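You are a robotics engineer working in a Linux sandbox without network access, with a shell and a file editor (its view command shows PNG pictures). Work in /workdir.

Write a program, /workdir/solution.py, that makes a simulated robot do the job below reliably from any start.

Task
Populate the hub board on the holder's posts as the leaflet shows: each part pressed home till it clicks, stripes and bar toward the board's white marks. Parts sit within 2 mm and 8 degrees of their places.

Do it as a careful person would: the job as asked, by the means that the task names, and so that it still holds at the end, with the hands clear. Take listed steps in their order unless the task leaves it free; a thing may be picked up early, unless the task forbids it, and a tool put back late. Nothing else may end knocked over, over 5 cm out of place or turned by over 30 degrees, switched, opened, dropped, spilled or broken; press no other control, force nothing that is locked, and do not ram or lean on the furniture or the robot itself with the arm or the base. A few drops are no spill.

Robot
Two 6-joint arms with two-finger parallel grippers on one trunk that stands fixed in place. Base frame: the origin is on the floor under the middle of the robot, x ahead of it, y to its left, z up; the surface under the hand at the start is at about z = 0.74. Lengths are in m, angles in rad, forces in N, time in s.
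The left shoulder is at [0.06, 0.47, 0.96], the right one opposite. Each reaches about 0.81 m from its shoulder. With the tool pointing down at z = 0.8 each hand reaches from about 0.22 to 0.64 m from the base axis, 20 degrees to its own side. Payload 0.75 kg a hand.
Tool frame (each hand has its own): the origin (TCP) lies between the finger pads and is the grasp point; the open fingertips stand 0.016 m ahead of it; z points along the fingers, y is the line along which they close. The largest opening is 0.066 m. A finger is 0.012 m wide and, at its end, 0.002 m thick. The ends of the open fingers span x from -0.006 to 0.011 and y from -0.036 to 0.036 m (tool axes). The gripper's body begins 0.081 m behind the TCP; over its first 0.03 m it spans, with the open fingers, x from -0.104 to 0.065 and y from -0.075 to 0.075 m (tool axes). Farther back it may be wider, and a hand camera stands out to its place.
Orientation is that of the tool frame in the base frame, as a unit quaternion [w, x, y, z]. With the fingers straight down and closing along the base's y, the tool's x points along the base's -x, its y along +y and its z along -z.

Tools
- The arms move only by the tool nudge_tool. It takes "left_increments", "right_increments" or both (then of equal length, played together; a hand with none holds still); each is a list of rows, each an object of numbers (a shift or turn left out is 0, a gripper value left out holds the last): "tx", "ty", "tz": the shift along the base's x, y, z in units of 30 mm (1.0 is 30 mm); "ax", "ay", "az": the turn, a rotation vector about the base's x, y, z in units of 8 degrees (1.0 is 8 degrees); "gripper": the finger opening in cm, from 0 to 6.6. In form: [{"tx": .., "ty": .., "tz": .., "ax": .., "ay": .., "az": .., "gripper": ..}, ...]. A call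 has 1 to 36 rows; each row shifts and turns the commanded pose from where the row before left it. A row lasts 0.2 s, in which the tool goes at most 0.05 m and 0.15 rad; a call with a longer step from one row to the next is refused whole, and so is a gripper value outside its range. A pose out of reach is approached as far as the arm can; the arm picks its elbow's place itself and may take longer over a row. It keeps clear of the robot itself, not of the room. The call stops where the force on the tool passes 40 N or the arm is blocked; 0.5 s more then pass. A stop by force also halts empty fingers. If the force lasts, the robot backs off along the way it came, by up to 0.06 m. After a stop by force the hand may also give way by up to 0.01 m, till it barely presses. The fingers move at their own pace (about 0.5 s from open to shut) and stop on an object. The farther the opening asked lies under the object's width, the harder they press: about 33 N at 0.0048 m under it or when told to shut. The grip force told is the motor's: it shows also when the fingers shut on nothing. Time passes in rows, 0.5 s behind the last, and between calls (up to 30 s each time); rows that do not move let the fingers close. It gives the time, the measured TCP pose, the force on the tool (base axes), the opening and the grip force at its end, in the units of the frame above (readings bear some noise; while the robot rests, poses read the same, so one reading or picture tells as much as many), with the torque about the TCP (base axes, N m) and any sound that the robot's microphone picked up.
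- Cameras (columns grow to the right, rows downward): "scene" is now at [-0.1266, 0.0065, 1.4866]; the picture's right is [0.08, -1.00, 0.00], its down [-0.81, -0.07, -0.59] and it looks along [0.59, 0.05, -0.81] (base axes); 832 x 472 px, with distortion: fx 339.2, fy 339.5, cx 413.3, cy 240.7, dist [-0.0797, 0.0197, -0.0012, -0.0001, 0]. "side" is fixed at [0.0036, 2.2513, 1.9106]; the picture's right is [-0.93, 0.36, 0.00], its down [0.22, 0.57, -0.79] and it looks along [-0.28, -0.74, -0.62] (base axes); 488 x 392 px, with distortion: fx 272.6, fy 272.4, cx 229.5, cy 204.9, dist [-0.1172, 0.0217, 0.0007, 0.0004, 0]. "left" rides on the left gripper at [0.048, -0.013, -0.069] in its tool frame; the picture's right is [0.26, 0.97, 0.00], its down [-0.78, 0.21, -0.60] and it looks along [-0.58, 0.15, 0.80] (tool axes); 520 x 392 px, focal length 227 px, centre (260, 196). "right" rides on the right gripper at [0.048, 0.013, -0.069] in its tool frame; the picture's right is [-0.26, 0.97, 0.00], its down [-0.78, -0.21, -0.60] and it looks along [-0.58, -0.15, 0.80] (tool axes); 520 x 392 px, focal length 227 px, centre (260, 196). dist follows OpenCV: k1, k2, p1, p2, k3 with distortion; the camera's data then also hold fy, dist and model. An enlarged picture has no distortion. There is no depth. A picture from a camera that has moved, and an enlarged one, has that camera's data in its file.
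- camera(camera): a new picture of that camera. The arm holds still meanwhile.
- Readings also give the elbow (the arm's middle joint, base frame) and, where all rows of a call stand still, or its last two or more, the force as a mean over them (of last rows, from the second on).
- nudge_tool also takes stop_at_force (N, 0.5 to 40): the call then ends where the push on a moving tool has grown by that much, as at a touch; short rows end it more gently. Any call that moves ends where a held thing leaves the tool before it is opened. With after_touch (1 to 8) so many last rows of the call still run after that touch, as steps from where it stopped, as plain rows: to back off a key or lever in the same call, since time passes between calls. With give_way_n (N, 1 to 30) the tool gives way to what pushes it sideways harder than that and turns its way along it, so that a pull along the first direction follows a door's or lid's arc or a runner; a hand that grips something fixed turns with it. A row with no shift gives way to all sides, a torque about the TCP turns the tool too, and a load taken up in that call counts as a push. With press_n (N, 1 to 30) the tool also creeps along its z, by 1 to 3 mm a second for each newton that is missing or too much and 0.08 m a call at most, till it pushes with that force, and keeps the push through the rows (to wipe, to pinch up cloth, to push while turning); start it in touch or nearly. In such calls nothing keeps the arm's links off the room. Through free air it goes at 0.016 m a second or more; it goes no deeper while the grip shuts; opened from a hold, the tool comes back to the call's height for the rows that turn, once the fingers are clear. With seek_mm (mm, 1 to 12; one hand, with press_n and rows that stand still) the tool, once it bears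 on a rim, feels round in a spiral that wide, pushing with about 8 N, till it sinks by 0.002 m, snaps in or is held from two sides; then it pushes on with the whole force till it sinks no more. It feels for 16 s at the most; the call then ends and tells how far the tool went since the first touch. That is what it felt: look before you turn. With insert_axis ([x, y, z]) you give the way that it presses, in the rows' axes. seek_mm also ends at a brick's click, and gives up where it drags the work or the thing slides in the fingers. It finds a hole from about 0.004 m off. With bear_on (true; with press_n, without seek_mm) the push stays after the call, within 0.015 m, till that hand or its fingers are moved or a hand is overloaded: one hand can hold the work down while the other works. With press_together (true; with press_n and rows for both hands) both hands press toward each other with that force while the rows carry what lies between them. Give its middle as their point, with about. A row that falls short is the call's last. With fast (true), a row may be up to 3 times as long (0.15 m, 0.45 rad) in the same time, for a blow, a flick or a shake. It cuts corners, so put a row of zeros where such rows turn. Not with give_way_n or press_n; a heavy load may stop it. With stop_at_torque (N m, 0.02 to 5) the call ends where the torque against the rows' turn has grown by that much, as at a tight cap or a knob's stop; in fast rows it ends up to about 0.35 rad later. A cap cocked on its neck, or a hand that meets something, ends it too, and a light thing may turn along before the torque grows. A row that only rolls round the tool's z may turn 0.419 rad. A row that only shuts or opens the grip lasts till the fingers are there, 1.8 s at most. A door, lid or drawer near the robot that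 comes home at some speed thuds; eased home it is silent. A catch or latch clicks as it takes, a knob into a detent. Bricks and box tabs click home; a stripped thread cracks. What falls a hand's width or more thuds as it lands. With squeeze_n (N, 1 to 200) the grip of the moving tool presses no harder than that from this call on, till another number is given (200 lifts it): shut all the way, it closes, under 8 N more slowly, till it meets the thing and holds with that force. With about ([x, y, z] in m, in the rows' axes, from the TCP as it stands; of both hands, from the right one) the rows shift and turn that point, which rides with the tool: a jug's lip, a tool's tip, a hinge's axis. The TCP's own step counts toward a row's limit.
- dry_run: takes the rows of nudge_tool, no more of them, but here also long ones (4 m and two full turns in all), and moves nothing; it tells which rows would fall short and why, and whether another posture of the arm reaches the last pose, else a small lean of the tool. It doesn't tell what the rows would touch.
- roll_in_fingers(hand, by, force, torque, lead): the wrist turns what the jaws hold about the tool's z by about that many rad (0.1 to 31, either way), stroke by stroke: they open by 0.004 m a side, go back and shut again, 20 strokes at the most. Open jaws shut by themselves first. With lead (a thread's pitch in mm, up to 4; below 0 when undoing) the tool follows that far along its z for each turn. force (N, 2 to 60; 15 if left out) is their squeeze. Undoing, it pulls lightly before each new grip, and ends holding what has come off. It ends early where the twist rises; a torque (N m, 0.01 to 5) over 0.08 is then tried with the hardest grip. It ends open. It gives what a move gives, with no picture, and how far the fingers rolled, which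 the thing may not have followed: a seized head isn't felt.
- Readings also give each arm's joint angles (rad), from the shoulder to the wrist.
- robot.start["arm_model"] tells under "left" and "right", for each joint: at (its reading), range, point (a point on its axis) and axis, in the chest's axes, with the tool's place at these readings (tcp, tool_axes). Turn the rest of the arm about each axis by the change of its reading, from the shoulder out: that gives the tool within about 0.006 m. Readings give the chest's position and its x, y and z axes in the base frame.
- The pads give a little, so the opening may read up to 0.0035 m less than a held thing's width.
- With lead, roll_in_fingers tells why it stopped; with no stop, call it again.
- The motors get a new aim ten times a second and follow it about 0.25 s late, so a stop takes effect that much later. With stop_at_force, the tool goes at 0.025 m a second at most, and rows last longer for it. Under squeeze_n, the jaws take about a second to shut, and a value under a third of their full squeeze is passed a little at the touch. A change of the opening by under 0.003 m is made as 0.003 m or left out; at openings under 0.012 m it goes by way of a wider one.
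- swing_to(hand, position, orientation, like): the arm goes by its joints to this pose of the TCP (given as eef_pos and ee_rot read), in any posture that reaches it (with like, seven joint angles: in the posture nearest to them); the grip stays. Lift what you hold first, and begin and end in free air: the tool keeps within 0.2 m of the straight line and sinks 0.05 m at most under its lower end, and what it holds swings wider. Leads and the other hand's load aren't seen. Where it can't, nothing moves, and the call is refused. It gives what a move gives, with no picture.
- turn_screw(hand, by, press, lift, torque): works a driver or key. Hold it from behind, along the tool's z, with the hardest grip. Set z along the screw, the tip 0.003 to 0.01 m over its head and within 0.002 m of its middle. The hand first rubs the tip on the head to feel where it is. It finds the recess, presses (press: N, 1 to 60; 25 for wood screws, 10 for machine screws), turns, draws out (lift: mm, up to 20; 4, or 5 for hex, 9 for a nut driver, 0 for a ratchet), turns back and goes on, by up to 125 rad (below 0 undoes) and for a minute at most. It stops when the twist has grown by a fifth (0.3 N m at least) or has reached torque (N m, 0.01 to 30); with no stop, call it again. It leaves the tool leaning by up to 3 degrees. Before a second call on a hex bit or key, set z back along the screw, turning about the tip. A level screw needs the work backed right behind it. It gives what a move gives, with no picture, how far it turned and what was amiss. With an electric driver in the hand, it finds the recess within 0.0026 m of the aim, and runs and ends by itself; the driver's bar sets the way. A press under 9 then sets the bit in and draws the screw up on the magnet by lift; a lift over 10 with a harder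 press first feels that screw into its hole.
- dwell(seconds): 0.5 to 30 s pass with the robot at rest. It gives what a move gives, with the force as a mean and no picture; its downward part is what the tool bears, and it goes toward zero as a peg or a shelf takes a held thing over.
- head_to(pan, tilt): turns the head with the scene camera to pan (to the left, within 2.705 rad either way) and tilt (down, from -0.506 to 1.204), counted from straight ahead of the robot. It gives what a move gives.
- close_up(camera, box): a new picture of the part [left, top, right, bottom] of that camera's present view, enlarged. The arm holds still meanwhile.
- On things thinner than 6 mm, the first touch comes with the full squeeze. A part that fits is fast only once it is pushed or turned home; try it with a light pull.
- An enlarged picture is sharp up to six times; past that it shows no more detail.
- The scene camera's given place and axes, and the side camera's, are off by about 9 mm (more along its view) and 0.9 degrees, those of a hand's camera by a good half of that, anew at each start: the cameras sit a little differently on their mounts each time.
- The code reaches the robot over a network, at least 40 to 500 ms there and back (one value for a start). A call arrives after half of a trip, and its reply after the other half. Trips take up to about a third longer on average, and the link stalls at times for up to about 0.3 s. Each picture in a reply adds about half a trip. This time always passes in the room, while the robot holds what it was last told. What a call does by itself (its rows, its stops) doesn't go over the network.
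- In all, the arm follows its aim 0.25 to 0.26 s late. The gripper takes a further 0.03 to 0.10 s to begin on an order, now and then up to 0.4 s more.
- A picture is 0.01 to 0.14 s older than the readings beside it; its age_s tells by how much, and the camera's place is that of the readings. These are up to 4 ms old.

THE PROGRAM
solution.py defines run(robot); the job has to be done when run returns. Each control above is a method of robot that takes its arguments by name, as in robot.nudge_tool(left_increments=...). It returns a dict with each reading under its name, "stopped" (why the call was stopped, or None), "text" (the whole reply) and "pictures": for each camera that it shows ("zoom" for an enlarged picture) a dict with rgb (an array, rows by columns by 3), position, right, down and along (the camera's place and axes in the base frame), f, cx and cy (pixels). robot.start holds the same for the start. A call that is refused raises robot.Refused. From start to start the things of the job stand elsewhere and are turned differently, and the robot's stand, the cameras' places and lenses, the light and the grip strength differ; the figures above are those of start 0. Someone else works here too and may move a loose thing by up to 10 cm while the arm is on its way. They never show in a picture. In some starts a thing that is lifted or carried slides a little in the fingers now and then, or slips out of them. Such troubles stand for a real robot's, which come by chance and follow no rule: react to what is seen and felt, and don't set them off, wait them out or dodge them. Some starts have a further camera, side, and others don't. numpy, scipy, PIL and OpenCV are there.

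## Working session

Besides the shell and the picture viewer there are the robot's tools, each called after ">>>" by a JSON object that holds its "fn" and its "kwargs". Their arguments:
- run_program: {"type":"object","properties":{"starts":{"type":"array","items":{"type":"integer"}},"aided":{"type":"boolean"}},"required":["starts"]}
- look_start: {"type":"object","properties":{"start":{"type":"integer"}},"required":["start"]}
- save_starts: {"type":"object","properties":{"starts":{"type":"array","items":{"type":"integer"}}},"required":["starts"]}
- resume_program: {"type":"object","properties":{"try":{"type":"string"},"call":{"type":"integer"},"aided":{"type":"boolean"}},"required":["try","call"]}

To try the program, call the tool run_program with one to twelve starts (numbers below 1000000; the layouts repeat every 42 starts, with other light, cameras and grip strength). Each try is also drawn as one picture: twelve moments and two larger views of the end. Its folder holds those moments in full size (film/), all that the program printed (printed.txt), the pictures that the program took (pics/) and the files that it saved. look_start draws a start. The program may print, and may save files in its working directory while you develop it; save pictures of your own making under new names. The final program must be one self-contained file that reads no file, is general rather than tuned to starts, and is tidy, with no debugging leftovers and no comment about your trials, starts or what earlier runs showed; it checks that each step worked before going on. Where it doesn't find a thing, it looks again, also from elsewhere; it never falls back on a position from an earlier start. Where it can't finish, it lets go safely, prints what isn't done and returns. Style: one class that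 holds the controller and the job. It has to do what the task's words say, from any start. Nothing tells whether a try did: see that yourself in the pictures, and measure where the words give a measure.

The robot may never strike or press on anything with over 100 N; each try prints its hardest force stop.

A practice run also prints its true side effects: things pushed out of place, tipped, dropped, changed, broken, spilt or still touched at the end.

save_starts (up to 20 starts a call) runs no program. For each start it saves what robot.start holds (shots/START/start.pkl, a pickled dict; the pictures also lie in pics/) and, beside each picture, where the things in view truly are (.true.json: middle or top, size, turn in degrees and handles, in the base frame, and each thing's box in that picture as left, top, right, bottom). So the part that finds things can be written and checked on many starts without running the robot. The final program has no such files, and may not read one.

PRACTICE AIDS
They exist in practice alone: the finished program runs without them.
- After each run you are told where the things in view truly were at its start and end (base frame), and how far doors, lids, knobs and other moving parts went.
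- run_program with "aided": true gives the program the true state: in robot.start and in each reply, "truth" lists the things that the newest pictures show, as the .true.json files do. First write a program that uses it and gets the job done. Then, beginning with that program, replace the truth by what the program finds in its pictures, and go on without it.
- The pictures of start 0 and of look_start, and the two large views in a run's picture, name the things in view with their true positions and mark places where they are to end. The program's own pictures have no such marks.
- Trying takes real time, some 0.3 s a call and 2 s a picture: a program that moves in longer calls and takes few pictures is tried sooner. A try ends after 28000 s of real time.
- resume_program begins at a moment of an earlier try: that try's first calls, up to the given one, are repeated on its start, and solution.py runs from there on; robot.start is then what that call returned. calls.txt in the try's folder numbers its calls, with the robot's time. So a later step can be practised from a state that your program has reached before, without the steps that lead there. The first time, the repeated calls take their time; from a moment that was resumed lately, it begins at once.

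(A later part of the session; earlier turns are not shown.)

```bash
cd /workdir && ls && wc -l src/* && cat build.sh && cat src/e_job.py
```

```text
build.sh
dev
pics
runs
shots
solution.py
src
start0
tmp
   294 src/a_geom.py
   258 src/b_kit.py
   380 src/c_vision.py
   183 src/d_plan.py
   460 src/e_job.py
   249 src/f_find.py
   480 src/g_parts.py
  2304 total
#!/bin/sh
cd /workdir; cat src/*.py > dev/main.py


# ---------------------------------------------------------------- the job

PARK = {hand: backward(hand, frame(-EZ, -EX, [280, 370 * SIDE[hand], 960])) for hand in HANDS}
WAIT = {hand: backward(hand, frame(-EZ, -EX, [400, 300 * SIDE[hand], 850])) for hand in HANDS}
ROW_KEYS, ROW_UNITS = ('tx', 'ty', 'tz', 'ax', 'ay', 'az'), np.repeat([30, np.radians(8)], 3)
LEAST_STEP = np.array([2, 5, 3, 3, 3, 3]) * 1e-3
PLATE_TOPS = {'left foam': FOAM_TOP, 'right foam': FOAM_TOP, 'board on risers': BOARD_ON_RISERS}
PLATE_SIZES = {'mat': MAT_SIZE, 'left foam': FOAM_SIZE, 'right foam': FOAM_SIZE, 'holder': HOLDER_SIZE, 'board': BOARD_SIZE}
KIT_PLACES = {name: shift([*FOAM_PLACE.get(name, BOARD_START), top - MAT_TOP]) for name, top in PLATE_TOPS.items()}
SURVEY_SIZE, SURVEY_ROWS, LEAFLET_FOOT = (860, 480), (-200, 215), 190
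HANDOVER_COST, RELAY_COST = 3., 10.
STANDOFF, TAP_DEPTH = 60., 4.5
GENTLE, FIRM = 10., 200.


def doubt(turns, shifts, axes=np.eye(4)):
    """A covariance from the spreads of the turns about, and the shifts along, some axes."""
    R = np.kron(np.eye(2), axes[:3, :3])
    return R * np.r_[turns * np.ones(3), shifts * np.ones(3)] ** 2 @ R.T


class HubAssembler:
    """Controls both arms and does the job. A step that goes wrong raises RuntimeError and is tried anew."""

    def __init__(self, robot):
        self.robot, self.random = robot, np.random.default_rng(1)
        self.arms = {hand: Record(calibration=np.zeros(18), fingers=np.eye(4), part=None, squeeze=FIRM) for hand in HANDS}
        self.plates, self.loose, self.clutter, self.blanks, self.losses, self.filled = {}, [], [], [], [], ()
        self.margin, self.snaps, self.setbacks = 30, 0, 0
        self.read(robot.start)
        for hand in HANDS:
            self.forget_command(hand)
        self.map_room()

    # ------------------------------------------------------------ readings and kinematics

    def read(self, reply):
        self.reply = reply
        self.snaps += 'snap' in str(reply.get('heard'))
        for hand, arm in self.arms.items():
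            rotation = Rotation.from_quat(np.roll(reply[f'{hand}_ee_rot'], -1)).as_matrix()
            T = pose(rotation, 1000 * np.array(reply[f'{hand}_eef_pos']))
            arm.q = sharpen(hand, np.delete(reply[f'{hand}_joint angles'], 2), 3e-4, T, 6e-4)
            arm.gap, arm.force = 1000 * reply[f'{hand}_finger_gap'], np.array(reply[f'{hand}_force'])
            arm.pinching = reply[f'{hand}_grip_force'] > 1

    def tool(self, hand, q=None):
        """The true pose of the tool."""
        arm = self.arms[hand]
        offsets, stand, _ = corrections(hand, arm.calibration)
        return stand @ forward(hand, (arm.q if q is None else q) + offsets) @ arm.fingers

    def solve(self, hand, T):
        """The joint readings at which the tool truly has this pose."""
        arm = self.arms[hand]
        offsets, stand, _ = corrections(hand, arm.calibration)
        return backward(hand, inverse(stand) @ T @ inverse(arm.fingers)) - offsets

    def mount(self, hand):
        arm = self.arms[hand]
        return inverse(arm.fingers) @ corrections(hand, arm.calibration)[2]

    def apart(self, hand, q, other_q=None, first=0):
        """The distance from the other arm at these joint angles."""
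        other_q = self.arms[OTHER[hand]].q if other_q is None else other_q
        return gap_between(*(arm_balls(h, joints + self.arms[h].calibration[:6], first)
                             for h, joints in ((hand, q), (OTHER[hand], other_q))))

    # ------------------------------------------------------------ motion

    def forget_command(self, hand):
        arm = self.arms[hand]
        arm.aim, arm.command, arm.bias = arm.q, commanded(hand, arm.q)[:3, 3], ORIGIN

    def send(self, hand, aims=(), gap=None, rest=0):
        """Command an arm through these joint angles, then let some rows pass."""
        arm = self.arms[hand]
        aims = np.vstack([arm.aim, *aims])
        T = shift(arm.bias) @ commanded(hand, aims)
        T[0, :3, 3] = arm.command
        rows = []
        for step in np.c_[np.diff(T[:, :3, 3], axis=0), twist(T[1:] @ inverse(T[:-1]))]:
            count = 1 + int(max(norm(step[:3]) / 49, norm(step[3:]) / .147))
            rows += [dict(zip(ROW_KEYS, (step / count / ROW_UNITS).tolist())) for _ in range(count)]
        rows += [{} for _ in range(rest)]
        if gap is not None:
            rows[0]['gripper'] = float(np.clip(gap, 0, 66)) / 10
        for first in range(0, len(rows), 36):
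            self.read(self.robot.nudge_tool(**{f'{hand}_increments': rows[first:first + 36]}, squeeze_n=arm.squeeze))
            if self.reply['stopped'] or 'out of reach' in self.reply['text']:
                self.forget_command(hand)
                raise RuntimeError(f"the {hand} arm fell short: {self.reply['stopped'] or 'out of reach'}")
        arm.aim, arm.command = aims[-1], T[-1, :3, 3]

    def follow(self, hand, legs, pace=36., gap=None, learning=1.):
        """Move along paths of joint angles, aiming beyond each joint by what its friction holds it back.

        A move that ends in free air teaches the arm's bias.
        """
        arm = self.arms[hand]
        q, slack, aims = arm.q, np.clip(arm.aim - arm.q, -SLACK, SLACK), []
        for step in np.vstack([eased(hand, np.array(leg), pace) for leg in legs]):
            q, slack = step, np.clip(slack + 12 * (step - q), -SLACK, SLACK)
            aims.append(q + slack)
        self.send(hand, aims, gap)
        if learning:
            miss = forward(hand, q)[:3, 3] - forward(hand, arm.q)[:3, 3]
            gain = learning * np.interp(norm(miss), (1.2, 3.5, 8, 20), (.4, .8, .8, .3))
            arm.aim, arm.bias = arm.q + slack, arm.bias + gain * miss

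    def straight(self, hand, start, end):
        """Joint angles along the straight way of the fingertips between two poses."""
        t = np.linspace(0, 1, 9)[:, None]
        a, b = apply(start, TIP), apply(end, TIP)
        return self.solve(hand, shift(t * (b - a)) @ about(turn(t * twist(end @ inverse(start))), a) @ start)

    def withdraw(self, hand, way):
        """Leave a tight place along a straight way, slowly at first."""
        T = self.tool(hand)
        poses = [T, shift(5 * unit(way)) @ T, shift(way) @ T]
        self.follow(hand, [self.straight(hand, a, b) for a, b in zip(poses, poses[1:])], 9.)

    def come_in(self, hand, T, way, learning=1.):
        """Back off and come in to a pose along a way, so that friction acts on each joint as it did before."""
        q, back = self.solve(hand, shift([ORIGIN, -way]) @ T)
        back = q - np.where(q < back, -1, 1) * np.maximum(np.abs(q - back), LEAST_STEP)
        self.follow(hand, [[self.arms[hand].q, back], [back, q]], 6., learning=learning)

    def settle(self, hand, T, way, tolerance, tries=5):
        """Come in to a pose until the fingertips are there within the tolerance; true if they get there."""
        for attempt in range(tries):
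            self.come_in(hand, T, way, 1. if attempt < 2 else .55)
            if norm((apply(T, TIP) - apply(self.tool(hand), TIP)) * [1, 1, 1.4]) < tolerance * (1 + .12 * attempt):
                return True
        return False

    def grip(self, hand, gap):
        """Move the fingers, with the arm's pull against its own friction taken off."""
        self.send(hand, [self.arms[hand].q], gap, rest=3 if self.arms[hand].squeeze == FIRM else 6)

    def lowest(self, hand, q):
        return apply(self.tool(hand, q), OUTLINE)[..., 2].min(-1) - self.margin

    def route(self, hand, start, goal):
        """Legs that lead up, across and down to the goal, clear of the room and of the other arm; or None."""
        up, down = (self.straight(hand, T, shift(max(SAFE_HEIGHT - self.lowest(hand, q), 0) * EZ) @ T)
                    for q, T in ((start, self.tool(hand, start)), (goal, self.tool(hand, goal))))
        up[0], down[0] = start, goal
        t = np.linspace(0, 1, 41)
        for hump in (0, 60, 140):
            swing = np.linspace(up[-1], down[-1], len(t))
            for _ in range(5):
                lack = np.maximum(SAFE_HEIGHT + hump * np.sin(np.pi * t) - self.lowest(hand, swing),
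                                  np.minimum(130 * np.sin(np.pi * t), 30) - over_platform(hand, swing))
                swing[1:-1, 1] -= np.maximum(lack[1:-1], 0) / 550
            legs = [up, swing, down[::-1]]
            if (self.apart(hand, np.vstack(legs)).min() >= min(8 + self.margin, self.apart(hand, start) - 2)
                    and headroom(self.reliefs[12], self.tool(hand, swing[3:-3]), BODY_SKIN).min() > 0):
                return [leg for leg in legs if np.abs(leg[-1] - leg[0]).max() > 1e-3] or [swing]
        return None

    def in_free_air(self, hand, tools):
        """Joint angles for these poses of the tool, and their strain, which is infinite close to the table."""
        q = self.solve(hand, tools)
        cost = strain(hand, q)
        live = cost < np.inf
        cost[live] += np.where(headroom(self.reliefs[12], tools[live], np.vstack([BODY_SKIN, OUTLINE])) > 8, 0, np.inf)
        return q, cost

    def way_out(self, hand):
        """A short straight leg that takes a hand well away from the other arm."""
        T = self.tool(hand)
        ends = shift(70 * direction(*grid(np.arange(12) * np.pi / 6, (0., .5, 1., 1.4)))) @ T
        legs = np.array([self.straight(hand, T, end) for end in ends])
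        room = self.apart(hand, legs)
        return legs[np.argmin(np.minimum(self.in_free_air(hand, ends)[1], 99) - room[:, -1] / 10 - room.min(1))]

    def berth(self, hand):
        """Where a hand stands aside: an empty one out of the head's sight, a loaded one low over the table."""
        return (PARK if self.arms[hand].part is None else WAIT)[hand]

    def way_to(self, hand, goal):
        """A route to the goal, if need be away from the other arm first, or by way of the berth; or None."""
        start, berth, out = self.arms[hand].q, self.berth(hand), self.way_out(hand)
        for legs, stops in (([], [start, goal]), ([out], [out[-1], goal]), ([], [start, berth, goal]),
                            ([out], [out[-1], berth, goal])):
            routes = [self.route(hand, a, b) for a, b in zip(stops, stops[1:])]
            if all(routes):
                return sum(routes, legs)
        return None

    def travel(self, hand, goal, gap=None):
        """Go to these joint angles; the other arm, if empty, is parked when it is in the way."""
        legs = self.route(hand, self.arms[hand].q, goal)
        if legs is None:
            if self.arms[OTHER[hand]].part is None:
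                self.park(OTHER[hand])
            legs = self.way_to(hand, goal)
        if legs is None:
            raise RuntimeError(f'no way for the {hand} arm')
        self.follow(hand, legs, gap=gap)

    def park(self, hand):
        berth = self.berth(hand)
        if np.abs(self.arms[hand].q - berth).max() > .1:
            out = self.way_out(hand)
            self.follow(hand, self.way_to(hand, berth) or [out, [out[-1], berth]])

    def park_both(self):
        for hand in sorted(HANDS, key=lambda hand: -SIDE[hand] * self.tool(hand)[1, 3]):
            self.park(hand)

    # ------------------------------------------------------------ the room

    def standing(self, without=None):
        """The kinds and poses of the parts that lie about or sit on the board."""
        return ([(part.kind, part.pose) for part in self.loose if part is not without]
                + [(seat[0], self.plates['board'] @ seat_pose(seat)) for seat in self.filled])

    def map_room(self, without=None):
        """Draw the ground, and reliefs with margins of some mm, from all that is known to be on the table."""
        ground = np.full(RELIEF_SIZE, TABLE, np.float32)
        for name, size in PLATE_SIZES.items():
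            if name in self.plates:
                raise_relief(ground, footprint(self.plates[name], size), self.plates[name][2, 3])
        relief, things = ground.copy(), [(points, TABLE + 70) for points in self.clutter]
        if 'mat' in self.plates:
            mat = self.plates['mat']
            foot = max([LEAFLET_FOOT] + [apply(inverse(mat) @ part.pose, hull_points(part.kind))[:, 1].max() + 14
                                         for part in self.loose])
            things += [(footprint(mat @ shift([0, foot + 100 + step, 0]), (520, 200)), 790 + 2.5 * step)
                       for step in range(0, 130, 20)]
            things += [(footprint(mat @ shift([*place, 0]), RISER_SIZE), BOARD_ON_RISERS - 1) for place in RISER_PLACES]
        if 'board' in self.plates:
            board = self.plates['board']
            things += [(footprint(self.plates['holder'] @ shift(post), (5, 5)), BOARD_ON_POSTS + 4) for post in POSTS]
            things += [(footprint(board @ shift([x, y, 0]), (2 * a, 2 * b)), board[2, 3] + top)
                       for x, y, _, top, a, b in board_model().solids if without != 'headers']
        for kind, T in self.standing(without):
            points = apply(T, hull_points(kind))
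            things.append((points, points[:, 2].max() + 1.5))
        for points, height in things:
            raise_relief(relief, points, height)
        self.ground, self.reliefs = ground, {margin: widened(relief, margin) for margin in (0, 1, 2, 3, 12)}

    def rate(self, hand, holds, T, clearance=TIP_CLEARANCE):
        """The holds that a hand can have of a thing at the poses T, with their costs and the fingers' travel."""
        tools = T @ inverse(holds.hold)
        holds = with_cost(holds, strain(hand, self.solve(hand, tools)) + 1.5 * (1 + tools[:, 2, 2]), tool=tools)
        cost, travel = np.full(len(holds.cost), np.inf), np.zeros(len(holds.cost))
        for width in np.unique(holds.width):
            live = np.flatnonzero(holds.width == width)
            for opening, margin, price in FINGER_ROOM:
                room = headroom(self.reliefs[margin], holds.tool[live], finger_skin(width - 1, opening + 1)) - clearance
                live, room = live[room > 0], room[room > 0]
                cost[live], travel[live] = price + np.maximum(1 - room / 1.3, 0), opening
        holds = with_cost(holds, cost, travel=travel)
        room = headroom(self.reliefs[12], holds.tool, BODY_SKIN)
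        return with_cost(holds, np.where(room > 2, 2.5 * np.maximum(1 - room / 20, 0) ** 2, np.inf))

    def cheapest(self, cost, count=1, variety=0.):
        """Indices of the lowest costs; chance has a say for variety, and more so after setbacks."""
        order = np.argsort(cost + self.random.random(len(cost)) * (variety + .7 * min(self.setbacks, 5)))[:count]
        return order[cost[order] < np.inf]

    # ------------------------------------------------------------ pictures

    def picture(self, camera, point=None, span=None):
        """A picture, enlarged so that it spans some mm round a point if one is given."""
        if point is None:
            data = self.robot.camera(camera=camera)['pictures'][camera]
        else:
            lens = self.head if camera == 'scene' else self.lens(camera)
            extent = span * lens.K[0, 0] / max(apply(inverse(lens.camera), point)[2], 1) / lens.size[1]
            half = lens.size / 2 * np.clip(extent, 1 / 6, 1)
            centre = np.clip(project(lens, point), half, lens.size - half)
            data = self.robot.close_up(camera=camera, box=np.r_[centre - half, centre + half].tolist())['pictures']['zoom']
        picture = Record(
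            rgb=data['rgb'], size=np.array(data['rgb'].shape[1::-1]), screens=[],
            K=np.array([[data['f'], 0, data['cx'] - .5], [0, data['f'], data['cy'] - .5], [0, 0, 1]]),
            camera=frame(data['along'], data['right'], 1000 * np.array(data['position'])))
        if camera in HANDS:
            arm = self.arms[camera]
            arm.q = picture.q = sharpen(camera, arm.q, 2e-3, picture.camera @ inverse(CAMERA[camera]), 1e-4)
            picture.camera, picture.screens = self.lens(camera).camera, self.screens(HANDS)
        return picture

    def lens(self, hand):
        return Record(camera=self.tool(hand) @ self.mount(hand), size=PICTURE,
                      K=np.array([[FOCAL, 0, PICTURE[0] / 2], [0, FOCAL, PICTURE[1] / 2], [0, 0, 1]]))

    def screens(self, hands):
        return [solid for hand in hands for solid in placed(self.tool(hand), finger_solids(self.arms[hand].gap))]

    def vantages(self, hand, point, distances, elevations):
        """Joint angles and camera places, the present ones if they do, from which a hand sees a point."""
        azimuth, elevation, distance, roll = grid(np.arange(24) * np.pi / 12, elevations, distances, np.arange(8) * np.pi / 4)
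        way = direction(azimuth, elevation)
        eyes = point + distance[:, None] * way
        tools = frame(-way, direction(azimuth + np.pi / 2), eyes) @ spin(EZ, roll) @ spin(EX, -.4) @ inverse(self.mount(hand))
        q = self.solve(hand, tools)
        keep = np.flatnonzero(strain(hand, q) < 2)
        keep = keep[(headroom(self.reliefs[12], tools[keep], OUTLINE) > 8) & (self.lowest(hand, q[keep]) > SAFE_HEIGHT - 25)]
        q, eyes, lens = q[keep], eyes[keep], self.lens(hand)
        way = lens.camera[:3, 3] - point
        if ((np.abs(project(lens, point) - (260, 90)) < (150, 45)).all() and way @ lens.camera[:3, 2] < 0
                and .7 * min(distances) < norm(way) < 1.15 * max(distances) and unit(way)[2] > np.sin(min(elevations))):
            q, eyes = np.vstack([q, self.arms[hand].q]), np.vstack([eyes, point + way])
        return q, eyes

    def effort(self, hand, q):
        travel = np.abs((q - self.arms[hand].q) * [2, 2, 2, 1, 1, 1]).max(1)
        return .5 * travel + .4 * (travel > 0) + strain(hand, q)

    def blocked(self, eyes, points):
        """Whether things on the table hide each of the points from each eye."""
        rays = unit(eyes[:, None] - points)[:, :, None] * np.arange(12, 70, 2.)[:, None] + points[:, None]
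        return (rays[..., 2] < height_at(self.reliefs[0], rays) - 1.5).any(-1)

    def look(self, point, span, earlier=(), distances=(140, 200), elevations=(.75, 1., 1.3), marks=None):
        """A picture of a point by the handiest empty hand, from another side than the earlier pictures.

        The marks are places that should not be hidden.
        """
        choices, marks = [], point + 2 * np.eye(3) if marks is None else marks
        for hand in HANDS:
            if self.arms[hand].part is None:
                q, eyes = self.vantages(hand, point, distances, elevations)
                hidden, crowded = self.blocked(eyes, marks), self.apart(hand, q) < 15
                cost = self.effort(hand, q) + norm(eyes - point) / 150 + 2 * crowded
                if self.arms[OTHER[hand]].part is not None:
                    screens = self.screens([OTHER[hand]]) + placed(self.tool(OTHER[hand]), BODY_SOLIDS)
                    hidden |= np.transpose([behind_screens(screens, mark, eyes, -.5) for mark in marks])
                    cost[crowded] = np.inf
                for picture in earlier:
                    cost += 12 * np.maximum(unit(eyes - point) @ unit(picture.camera[:3, 3] - point) - .68, 0)
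                cost += 6 * hidden.mean(1)
                choices += [(cost[i], hand, q[i]) for i in self.cheapest(cost, 12)]
        for _, hand, q in sorted(choices, key=lambda choice: choice[0]):
            arm, other = self.arms[hand], self.arms[OTHER[hand]]
            if np.any(q != arm.q) or arm.gap < 60:
                if other.part is not None and self.way_to(hand, q) is None:
                    continue
                self.travel(hand, q, 66)
            ray = np.linspace(self.lens(hand).camera[:3, 3], point, 12), np.linspace(0, 12, 12)
            if other.part is None and gap_between(arm_balls(OTHER[hand], other.q), ray) < 0:
                self.park(OTHER[hand])
            return self.picture(hand, point, span)
        raise RuntimeError('a place cannot be looked at')

    def overview(self):
        """An enlarged picture of the table from the head, with both hands out of the way."""
        self.park_both()
        self.read(self.robot.head_to(pan=0., tilt=.85))
        self.head = self.picture('scene')
        mat = self.plates.get('mat', shift([450, 0, MAT_TOP]) @ spin(EZ, -np.pi / 2))
        picture = self.picture('scene', mat[:3, 3], 490 if 'mat' in self.plates else 560)
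        corners = find_corners(picture, 'mat', MAT_SIZE, mat)
        if corners is not None and 'mat' in self.plates:
            picture.camera = camera_by_corners(picture, corners, footprint(mat, MAT_SIZE))
        elif corners is not None:
            self.plates['mat'] = plate_pose(corners)
        return picture

    # ------------------------------------------------------------ calibration

    def calibrate(self):
        """Find the kit, and the errors of both arms and their cameras."""
        self.plates, self.margin, sights = {}, 30, []
        self.overview()
        if 'mat' not in self.plates:
            raise RuntimeError('the mat is not in sight')
        self.plates.update({name: self.plates['mat'] @ place for name, place in KIT_PLACES.items()})
        self.map_room()
        for hand in HANDS:
            self.sight_plates(hand, sights)
            self.park(hand)
            self.fit_fingers(hand)
        seen = {sight.name for sight in sights}
        mat = np.mean([self.plates[name] @ inverse(KIT_PLACES[name]) for name in seen & FOAM_PLACE.keys() or seen], 0)
        self.plates['mat'] = frame(EZ, mat[:3, 0], np.r_[mat[:2, 3], MAT_TOP])
        self.plates.update({name: self.plates['mat'] @ KIT_PLACES[name] for name in KIT_PLACES.keys() - seen})
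        self.plates['holder'] = self.plates['mat'] @ shift([*HOLDER_PLACE, HOLDER_TOP - MAT_TOP])
        self.plates['board'], self.margin = self.plates['board on risers'], 0
        self.map_room()
        return True

    def sight_information(self, hand, q, point):
        """What a sight of a plate at this point tells about the calibration, for each of these postures."""
        steps = np.vstack([np.zeros(18), np.diag(CALIBRATION_SPREAD) / 100])
        seen = inverse(camera_pose(hand, q[:, None], self.arms[hand].calibration + steps)) @ shift(point)
        J = 100 * np.concatenate([(seen[:, 1:, :3, 3] - seen[:, :1, :3, 3]) / .3,
                                  twist(inverse(seen[:, :1]) @ seen[:, 1:]) / .003], -1)
        return J @ J.transpose(0, 2, 1)

    def sight_plates(self, hand, sights, count=12):
        """Look at the plates' holes from the postures that tell most about the arm's errors."""
        known, misses = np.eye(18), dict.fromkeys(PLATE_TOPS, 0)
        while sum(sight.hand == hand for sight in sights) < count:
            if sum(misses.values()) > count:
                raise RuntimeError(f'the {hand} camera does not make out the holes')
            choices = []
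            for name in PLATE_TOPS:
                point = self.plates[name][:3, 3]
                q = self.vantages(hand, point, (170, 230), (.7, 1., 1.35))[0][:-1:3]
                if len(q):
                    information = self.sight_information(hand, q, point)
                    gain = np.linalg.slogdet(known + information)[1] - .8 * self.effort(hand, q) - 3 * misses[name]
                    choices.append((gain.max(), name, q[gain.argmax()], information[gain.argmax()]))
            _, name, q, information = max(choices, key=lambda choice: choice[0])
            self.travel(hand, q, 66)
            picture = self.picture(hand, self.plates[name][:3, 3], 150)
            found = find_holes(picture, HOLES[name], self.plates[name])
            if found:
                sights.append(Record(hand=hand, name=name, q=picture.q, seen=inverse(found.camera) @ shift(found.centre),
                                     centre=found.centre))
                known = known + information
                self.fit_calibration(sights)
            else:
                known, misses[name] = known + information / 50, misses[name] + 1

    def fit_calibration(self, sights):
        """Fit both arms' errors and the plates' places to all sights."""
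        names = list(PLATE_TOPS)
        rough = self.plates['mat'] @ np.array(list(KIT_PLACES.values()))
        spread = np.r_[CALIBRATION_SPREAD, CALIBRATION_SPREAD, np.tile([25, 25, .2, .05], len(names))]

        def plates(x):
            x = x[36:].reshape(-1, 4)
            return rough @ shift(x[:, :3]) @ spin(EZ, x[:, 3])

        def misfit(scaled):
            x, errors = scaled * spread, [scaled / 3]
            for i, hand in enumerate(HANDS):
                own = [sight for sight in sights if sight.hand == hand]
                if own:
                    seen = camera_pose(hand, np.array([s.q for s in own]), x[18 * i:18 * i + 18]) @ [s.seen for s in own]
                    D = inverse(plates(x)[[names.index(s.name) for s in own]] @ shift([s.centre for s in own])) @ seen
                    errors += [D[:, :3, 3].ravel() / .9, twist(D).ravel() / .009]
            return np.concatenate(errors)

        start = least_squares(misfit, np.zeros(len(spread)), max_nfev=3).x
        x = least_squares(misfit, start, loss='soft_l1', max_nfev=8).x * spread
        self.plates.update(zip(names, plates(x)))
        for i, hand in enumerate(HANDS):
            self.arms[hand].calibration = x[18 * i:18 * i + 18]

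    def fit_fingers(self, hand):
        """Find where exactly a hand's camera sees its own fingertips."""
        arm = self.arms[hand]
        for gap in (24, 12):
            self.grip(hand, gap)
            picture = self.picture(hand, apply(self.tool(hand), TIP), 34)
            picture.screens, T = self.screens([hand]), self.tool(hand)
            view, model = view_of(picture, apply(T, TIP), 22, .02), finger_model(arm.gap)
            fit = refine(model, T[None], [view], doubt=doubt(.003, [.6, .6, .03], view.camera))[0]
            if fit.share > .3:
                arm.fingers = arm.fingers @ inverse(T) @ fit.pose
```

```bash
cd /workdir && cat src/f_find.py
```

```text
    # ------------------------------------------------------------ finding the parts

    def missing(self):
        """The kinds of the parts that are neither on the board, nor in a hand, nor known to lie about."""
        known = self.loose + [arm.part for arm in self.arms.values() if arm.part is not None]
        return Counter(seat[0] for seat in SEATS if seat not in self.filled) - Counter(part.kind for part in known)

    def spots(self, picture, plane, size):
        """Places on the table, each with its strength, where a picture shows something that stands out."""
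        odd = odd_spots(picture, plane, size)
        row, column = np.nonzero((odd == cv2.dilate(odd, np.ones((15, 15)))) & (odd > .06))
        points = apply(plane, np.c_[column - size[0] / 2, row - size[1] / 2, 0 * row])
        pixels, eye = project(picture, points), picture.camera[:3, 3]
        for _ in range(2):
            points = on_plane(picture, pixels, height_at(self.ground, points)[:, None] + 4)
        depth, board = apply(inverse(self.plates['mat']), points)[:, 1], self.plates['board']
        on_board = np.abs(apply(inverse(board), on_plane(picture, pixels, board[2, 3])))
        posts = np.vstack([apply(self.plates['holder'], POSTS + z * EZ) for z in (0, 12)]), np.full(8, 11)
        rays = np.linspace(points, eye + .2 * (points - eye), 80, axis=1), np.zeros(80)
        hiding = [posts] + [arm_balls(hand, self.arms[hand].q) for hand in HANDS if not picture.screens]
        keep = ((depth > SURVEY_ROWS[0]) & (depth < SURVEY_ROWS[1]) & ~behind_screens(picture.screens, eye, points, -6)
                & ((on_board[:, :2] > np.array(BOARD_SIZE) / 2 + 3).any(1) | bool(picture.screens))
                & np.all([gap_between(rays, balls) > 0 for balls in hiding]
                         + [~within(outline[:, :2], points[:, :2], 8) for outline in self.clutter], 0))
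        ledge = np.ptp(height_at(self.ground, points[:, None] + 7 * direction(np.arange(8) * np.pi / 4)), axis=1) > 1
        strength = odd[row, column] - .08 * ledge - .08 * (depth > LEAFLET_FOOT)
        return [Record(point=point, strength=value) for point, value in zip(points[keep], strength[keep])]

    def rested(self, kind, T):
        """The pose of a loose part, set level and on the ground where it nearly is."""
        tilt = levelling(kind, T)
        if norm(tilt) < .06:
            T = about(turn(tilt), middle_of(kind, T)) @ T
        points = apply(T, hull_points(kind))
        clearance = (points[:, 2] - height_at(self.ground, points)).min()
        return shift(-clearance * EZ * (abs(clearance) < 3)) @ T

    def fresh_views(self, pictures, point, known):
        """Views of a point, without the edges of known parts."""
        views = [view_of(picture, point, 26, .6) for picture in pictures]
        for view, (kind, T) in product(views, known):
            if norm(middle_of(kind, T) - point) < 45:
                view.strength *= ~within(in_view(view, apply(T, hull_points(kind))), view.points, .7)
        return views

    def busiest(self, views, point):
        """The spot near a point where the views show the most edges."""
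        offsets = np.stack(grid(*[np.arange(-16, 17, 2)] * 2, [0]), -1)
        points = np.c_[(point + offsets)[:, :2], height_at(self.ground, point + offsets) + 4]
        busy = np.min([busyness(view, points) for view in views], 0) * (1 - (norm(offsets) / 32) ** 2)
        return Record(point=points[busy.argmax()], strength=busy.max() / 200)

    def examine(self, point, kinds):
        """The part of one of these kinds that lies at a point, or None; and a spot beside it that may be another."""
        pictures = [self.look(point, 58)]
        pictures.append(self.look(point, 58, pictures))
        views = self.fresh_views(pictures, point, self.standing())
        part, spot = identify(views, point, kinds, False), self.busiest(views, point)
        if part.share < .56 and (part.share > .38 or spot.strength > .12):
            point = middle_of(part.kind, part.pose) if part.share > .47 else spot.point
            pictures.append(self.look(point, 54, pictures))
            closer = identify(self.fresh_views(pictures, point, self.standing()), point, kinds, True)
            part = max(part, closer, key=lambda fit: fit.score)
        if part.share < .5:
            return None, None
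        part.pose = self.rested(part.kind, part.pose)
        return part, self.busiest(self.fresh_views(pictures, point, self.standing() + [(part.kind, part.pose)]), point)

    def examine_spots(self, spots, wanted):
        """Examine spots, the likeliest first, for as long as parts of the wanted kinds are missing."""
        last = self.plates['mat'][:3, 3]
        while self.missing().keys() & wanted:
            known = np.reshape([middle_of(*part) for part in self.standing()], (-1, 3))
            spots = [spot for spot in spots if (norm(known - spot.point) > 12).all()]
            if not spots:
                return
            blanks = np.reshape(self.blanks, (-1, 3))
            spots.sort(key=lambda spot: min(spot.strength, .25) - norm(spot.point - last) / 8000
                       - .15 * (norm(blanks - spot.point) < 8).sum())
            last = spots.pop().point
            part, beside = self.examine(last, list(PARTS))
            if part and self.missing()[part.kind] and (norm(known - middle_of(part.kind, part.pose)) > 7).all():
                self.loose.append(part)
                self.map_room()
                spots += [beside] if beside.strength > .14 else []
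            else:
                self.blanks.append(last)

    def survey(self, wanted, faintest):
        """Look from the head for missing parts of the wanted kinds."""
        if not self.missing().keys() & wanted:
            return True
        picture, mat = self.overview(), self.plates['mat']
        self.clutter = find_clutter(picture, mat, (1100, 440))
        self.map_room()
        spots = self.spots(picture, mat @ shift(4 * EZ), SURVEY_SIZE)
        self.examine_spots([spot for spot in spots if spot.strength > faintest], wanted)
        return True

    def comb(self, points, wanted):
        """Look with the hands round some points of the table for missing parts of the wanted kinds."""
        for point in points:
            if self.missing().keys() & wanted:
                place = pose(self.plates['mat'][:3, :3], np.r_[point[:2], height_at(self.ground, point) + 4])
                picture = self.look(place[:3, 3], 170, distances=(210, 250), elevations=(1., 1.3))
                self.examine_spots([spot for spot in self.spots(picture, place, (170, 170)) if spot.strength > .12], wanted)

    def search_for(self, kind):
        """Look for lost parts where they were last seen, then from the head, and all over for one that is needed now."""
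        while self.losses:
            lost, point = self.losses.pop()
            self.comb([point], {lost})
            if self.missing()[lost]:
                self.survey({lost}, .12)
        if not any(part.kind == kind for part in self.loose):
            self.survey({kind}, .07)
        if not any(part.kind == kind for part in self.loose):
            v, u = grid((35, 165, -135, -50), np.arange(-330, 331, 110))
            self.comb(apply(self.plates['mat'], np.c_[u, v, 0 * u]), {kind})

    # ------------------------------------------------------------ the board

    def find_plate(self, name, colour, size):
        """Look from the head for a plate that is not where it was."""
        corners = find_corners(self.overview(), colour, size, self.plates[name])
        if corners is not None:
            self.plates[name] = plate_pose(corners)
            self.map_room()

    def sight_holder(self):
        pictures = []
        for _ in range(4):
            holder = self.plates['holder']
            pictures.append(self.look(holder[:3, 3], 210, pictures[-1:], (220, 260), (1., 1.3)))
            fit = track(holder_model(), holder, [view_of(pictures[-1], holder[:3, 3], 115, .01)], 14,
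                        doubt([.001, .001, .05], [8, 8, .1]), EZ)
            if fit.share > .5:
                self.plates['holder'] = frame(EZ, fit.pose[:3, 0], np.r_[fit.pose[:2, 3], HOLDER_TOP])
                return self.plates['holder']
            self.find_plate('holder', 'black', HOLDER_SIZE)
        raise RuntimeError('the holder is not in sight')

    def sight_board(self, board):
        """The pose of the empty board, from its holes; None if it is not near the given pose."""
        pictures, marks = [], apply(board, HOLES['board'][::6] + 2 * EZ)
        for _ in range(2):
            pictures.append(self.look(board[:3, 3], 160, pictures, (180, 230), marks=marks))
            found = find_holes(pictures[-1], HOLES['board'], board)
            if found:
                return pictures[-1].camera @ inverse(found.camera)
        return None

    def board_home(self):
        return self.plates['holder'] @ shift((BOARD_ON_POSTS - HOLDER_TOP) * EZ)

    def mount_board(self):
        """Take the next step toward having the board on the posts; true once it is seen to sit there."""
        if self.carrier():
            self.lower_board(self.carrier())
            return False
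        board = self.sight_board(self.plates['board'])
        if board is None:
            self.find_plate('board', 'yellow', BOARD_SIZE)
            return False
        self.plates['board'] = board
        self.map_room()
        self.sight_holder()
        if norm(apply(board, POSTS) - apply(self.board_home(), POSTS)).max() > 2.6:
            self.take_board(board)
            return False
        self.plates['board'] = frame(EZ, board[:3, 0], np.r_[board[:2, 3], BOARD_ON_POSTS])
        self.map_room()
        return True

    def take_board(self, board):
        """Lift the board by its headers, for the posts or else for a place on the risers that both hands reach."""
        between = self.plates['board on risers'] @ shift([20, -28, 0])
        goals = [(self.board_home(), 0)] + [(between, 3.5)] * bool(norm(between[:3, 3] - board[:3, 3]) > 15)
        self.map_room('headers')
        choices = [(hand, goal, self.rate(hand, self.rate(hand, with_cost(board_holds(), price), goal), board))
                   for hand, (goal, price) in product(HANDS, goals)]
        self.map_room()
        hand, goal, holds = min(choices, key=lambda choice: choice[2].cost.min(initial=np.inf))
        if not len(holds.cost):
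            raise RuntimeError('the board is out of reach')
        best, headers = subset(holds, self.cheapest(holds.cost)[0]), apply(board, np.r_[CHIP_SEAT, 0])
        self.travel(hand, self.solve(hand, shift(35 * EZ) @ best.tool), 34)
        fit = track(board_model(), board, [view_of(self.picture(hand, headers, 80), headers, 40, .02)], 5,
                    doubt([.002, .002, .02], [3, 3, .2]), EZ)
        if fit.share < .25:
            raise RuntimeError('the board is not where it was')
        self.close_on(hand, fit.pose @ inverse(best.hold), best.width, best.travel, -14 * EZ)
        self.arms[hand].part = Record(kind='board', hold=inverse(self.tool(hand)) @ fit.pose, goal=goal, known=True)
        self.withdraw(hand, 28 * EZ)

    def lower_board(self, hand):
        """Carry the board over its goal, line it up while the other hand watches, and let it down."""
        part, home = self.arms[hand].part, self.arms[hand].part.goal
        self.follow(hand, [self.straight(hand, self.tool(hand), shift(26 * EZ) @ home @ inverse(part.hold))], 15.)
        self.plates['board'] = hover = shift(12 * EZ) @ home
        self.map_room()
        for _ in range(4):
            self.settle(hand, hover @ inverse(part.hold), -10 * EZ, 1.5)
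            expected = self.tool(hand) @ part.hold
            board = self.sight_board(expected)
            if board is not None:
                part.hold = inverse(self.tool(hand)) @ board
                if norm(apply(board, POSTS) - apply(expected, POSTS)).max() < 1.6:
                    break
        self.settle(hand, shift(7.5 * EZ) @ home @ inverse(part.hold), -8 * EZ, .8, 11)
        self.come_in(hand, shift(-1.5 * EZ) @ home @ inverse(part.hold), -9 * EZ, 0)
        self.plates['board'] = home
        self.let_go(hand, 9)
        self.withdraw(hand, 35 * EZ)
        self.park(hand)

    # ------------------------------------------------------------ gripping

    def carrier(self):
        """The hand that holds something, if any."""
        return next((hand for hand in HANDS if self.arms[hand].part is not None), None)

    def close_on(self, hand, T, width, travel, way, rough=False, squeeze=FIRM):
        """Bring the fingers round a thing of some width, along a way, and shut them on it."""
        arm = self.arms[hand]
        self.follow(hand, [self.straight(hand, self.tool(hand), shift(-1.6 * way) @ T)], 12., width + travel)
        self.settle(hand, shift(-way) @ T, .6 * way, 1.3)
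        if not (self.settle(hand, T, way, .9, 5 if rough else 11) or rough):
            self.withdraw(hand, -3 * way)
            raise RuntimeError(f'the {hand} hand does not get to its place')
        arm.squeeze = squeeze
        self.grip(hand, 0)
        if arm.gap < 1.5 or abs(arm.gap + 1 - width) > 2.2 and not rough:
            self.let_go(hand, max(width + travel - arm.gap, 4))
            self.withdraw(hand, -3 * way)
            raise RuntimeError(f'the {hand} fingers missed')

    def let_go(self, hand, travel):
        arm = self.arms[hand]
        arm.part = None
        self.grip(hand, arm.gap + 1 + travel)
        arm.squeeze = FIRM

    def draw_apart(self, hand):
        """Draw an open hand back from the part that the other one holds, or else the part out of its fingers."""
        way = -STANDOFF * self.tool(hand)[:3, 2]
        own, other = (self.in_free_air(h, shift([w]) @ self.tool(h))[1][0] for h, w in ((hand, way), (OTHER[hand], -way)))
        self.withdraw(*((OTHER[hand], -way) if other + 3 < own else (hand, way)))
```

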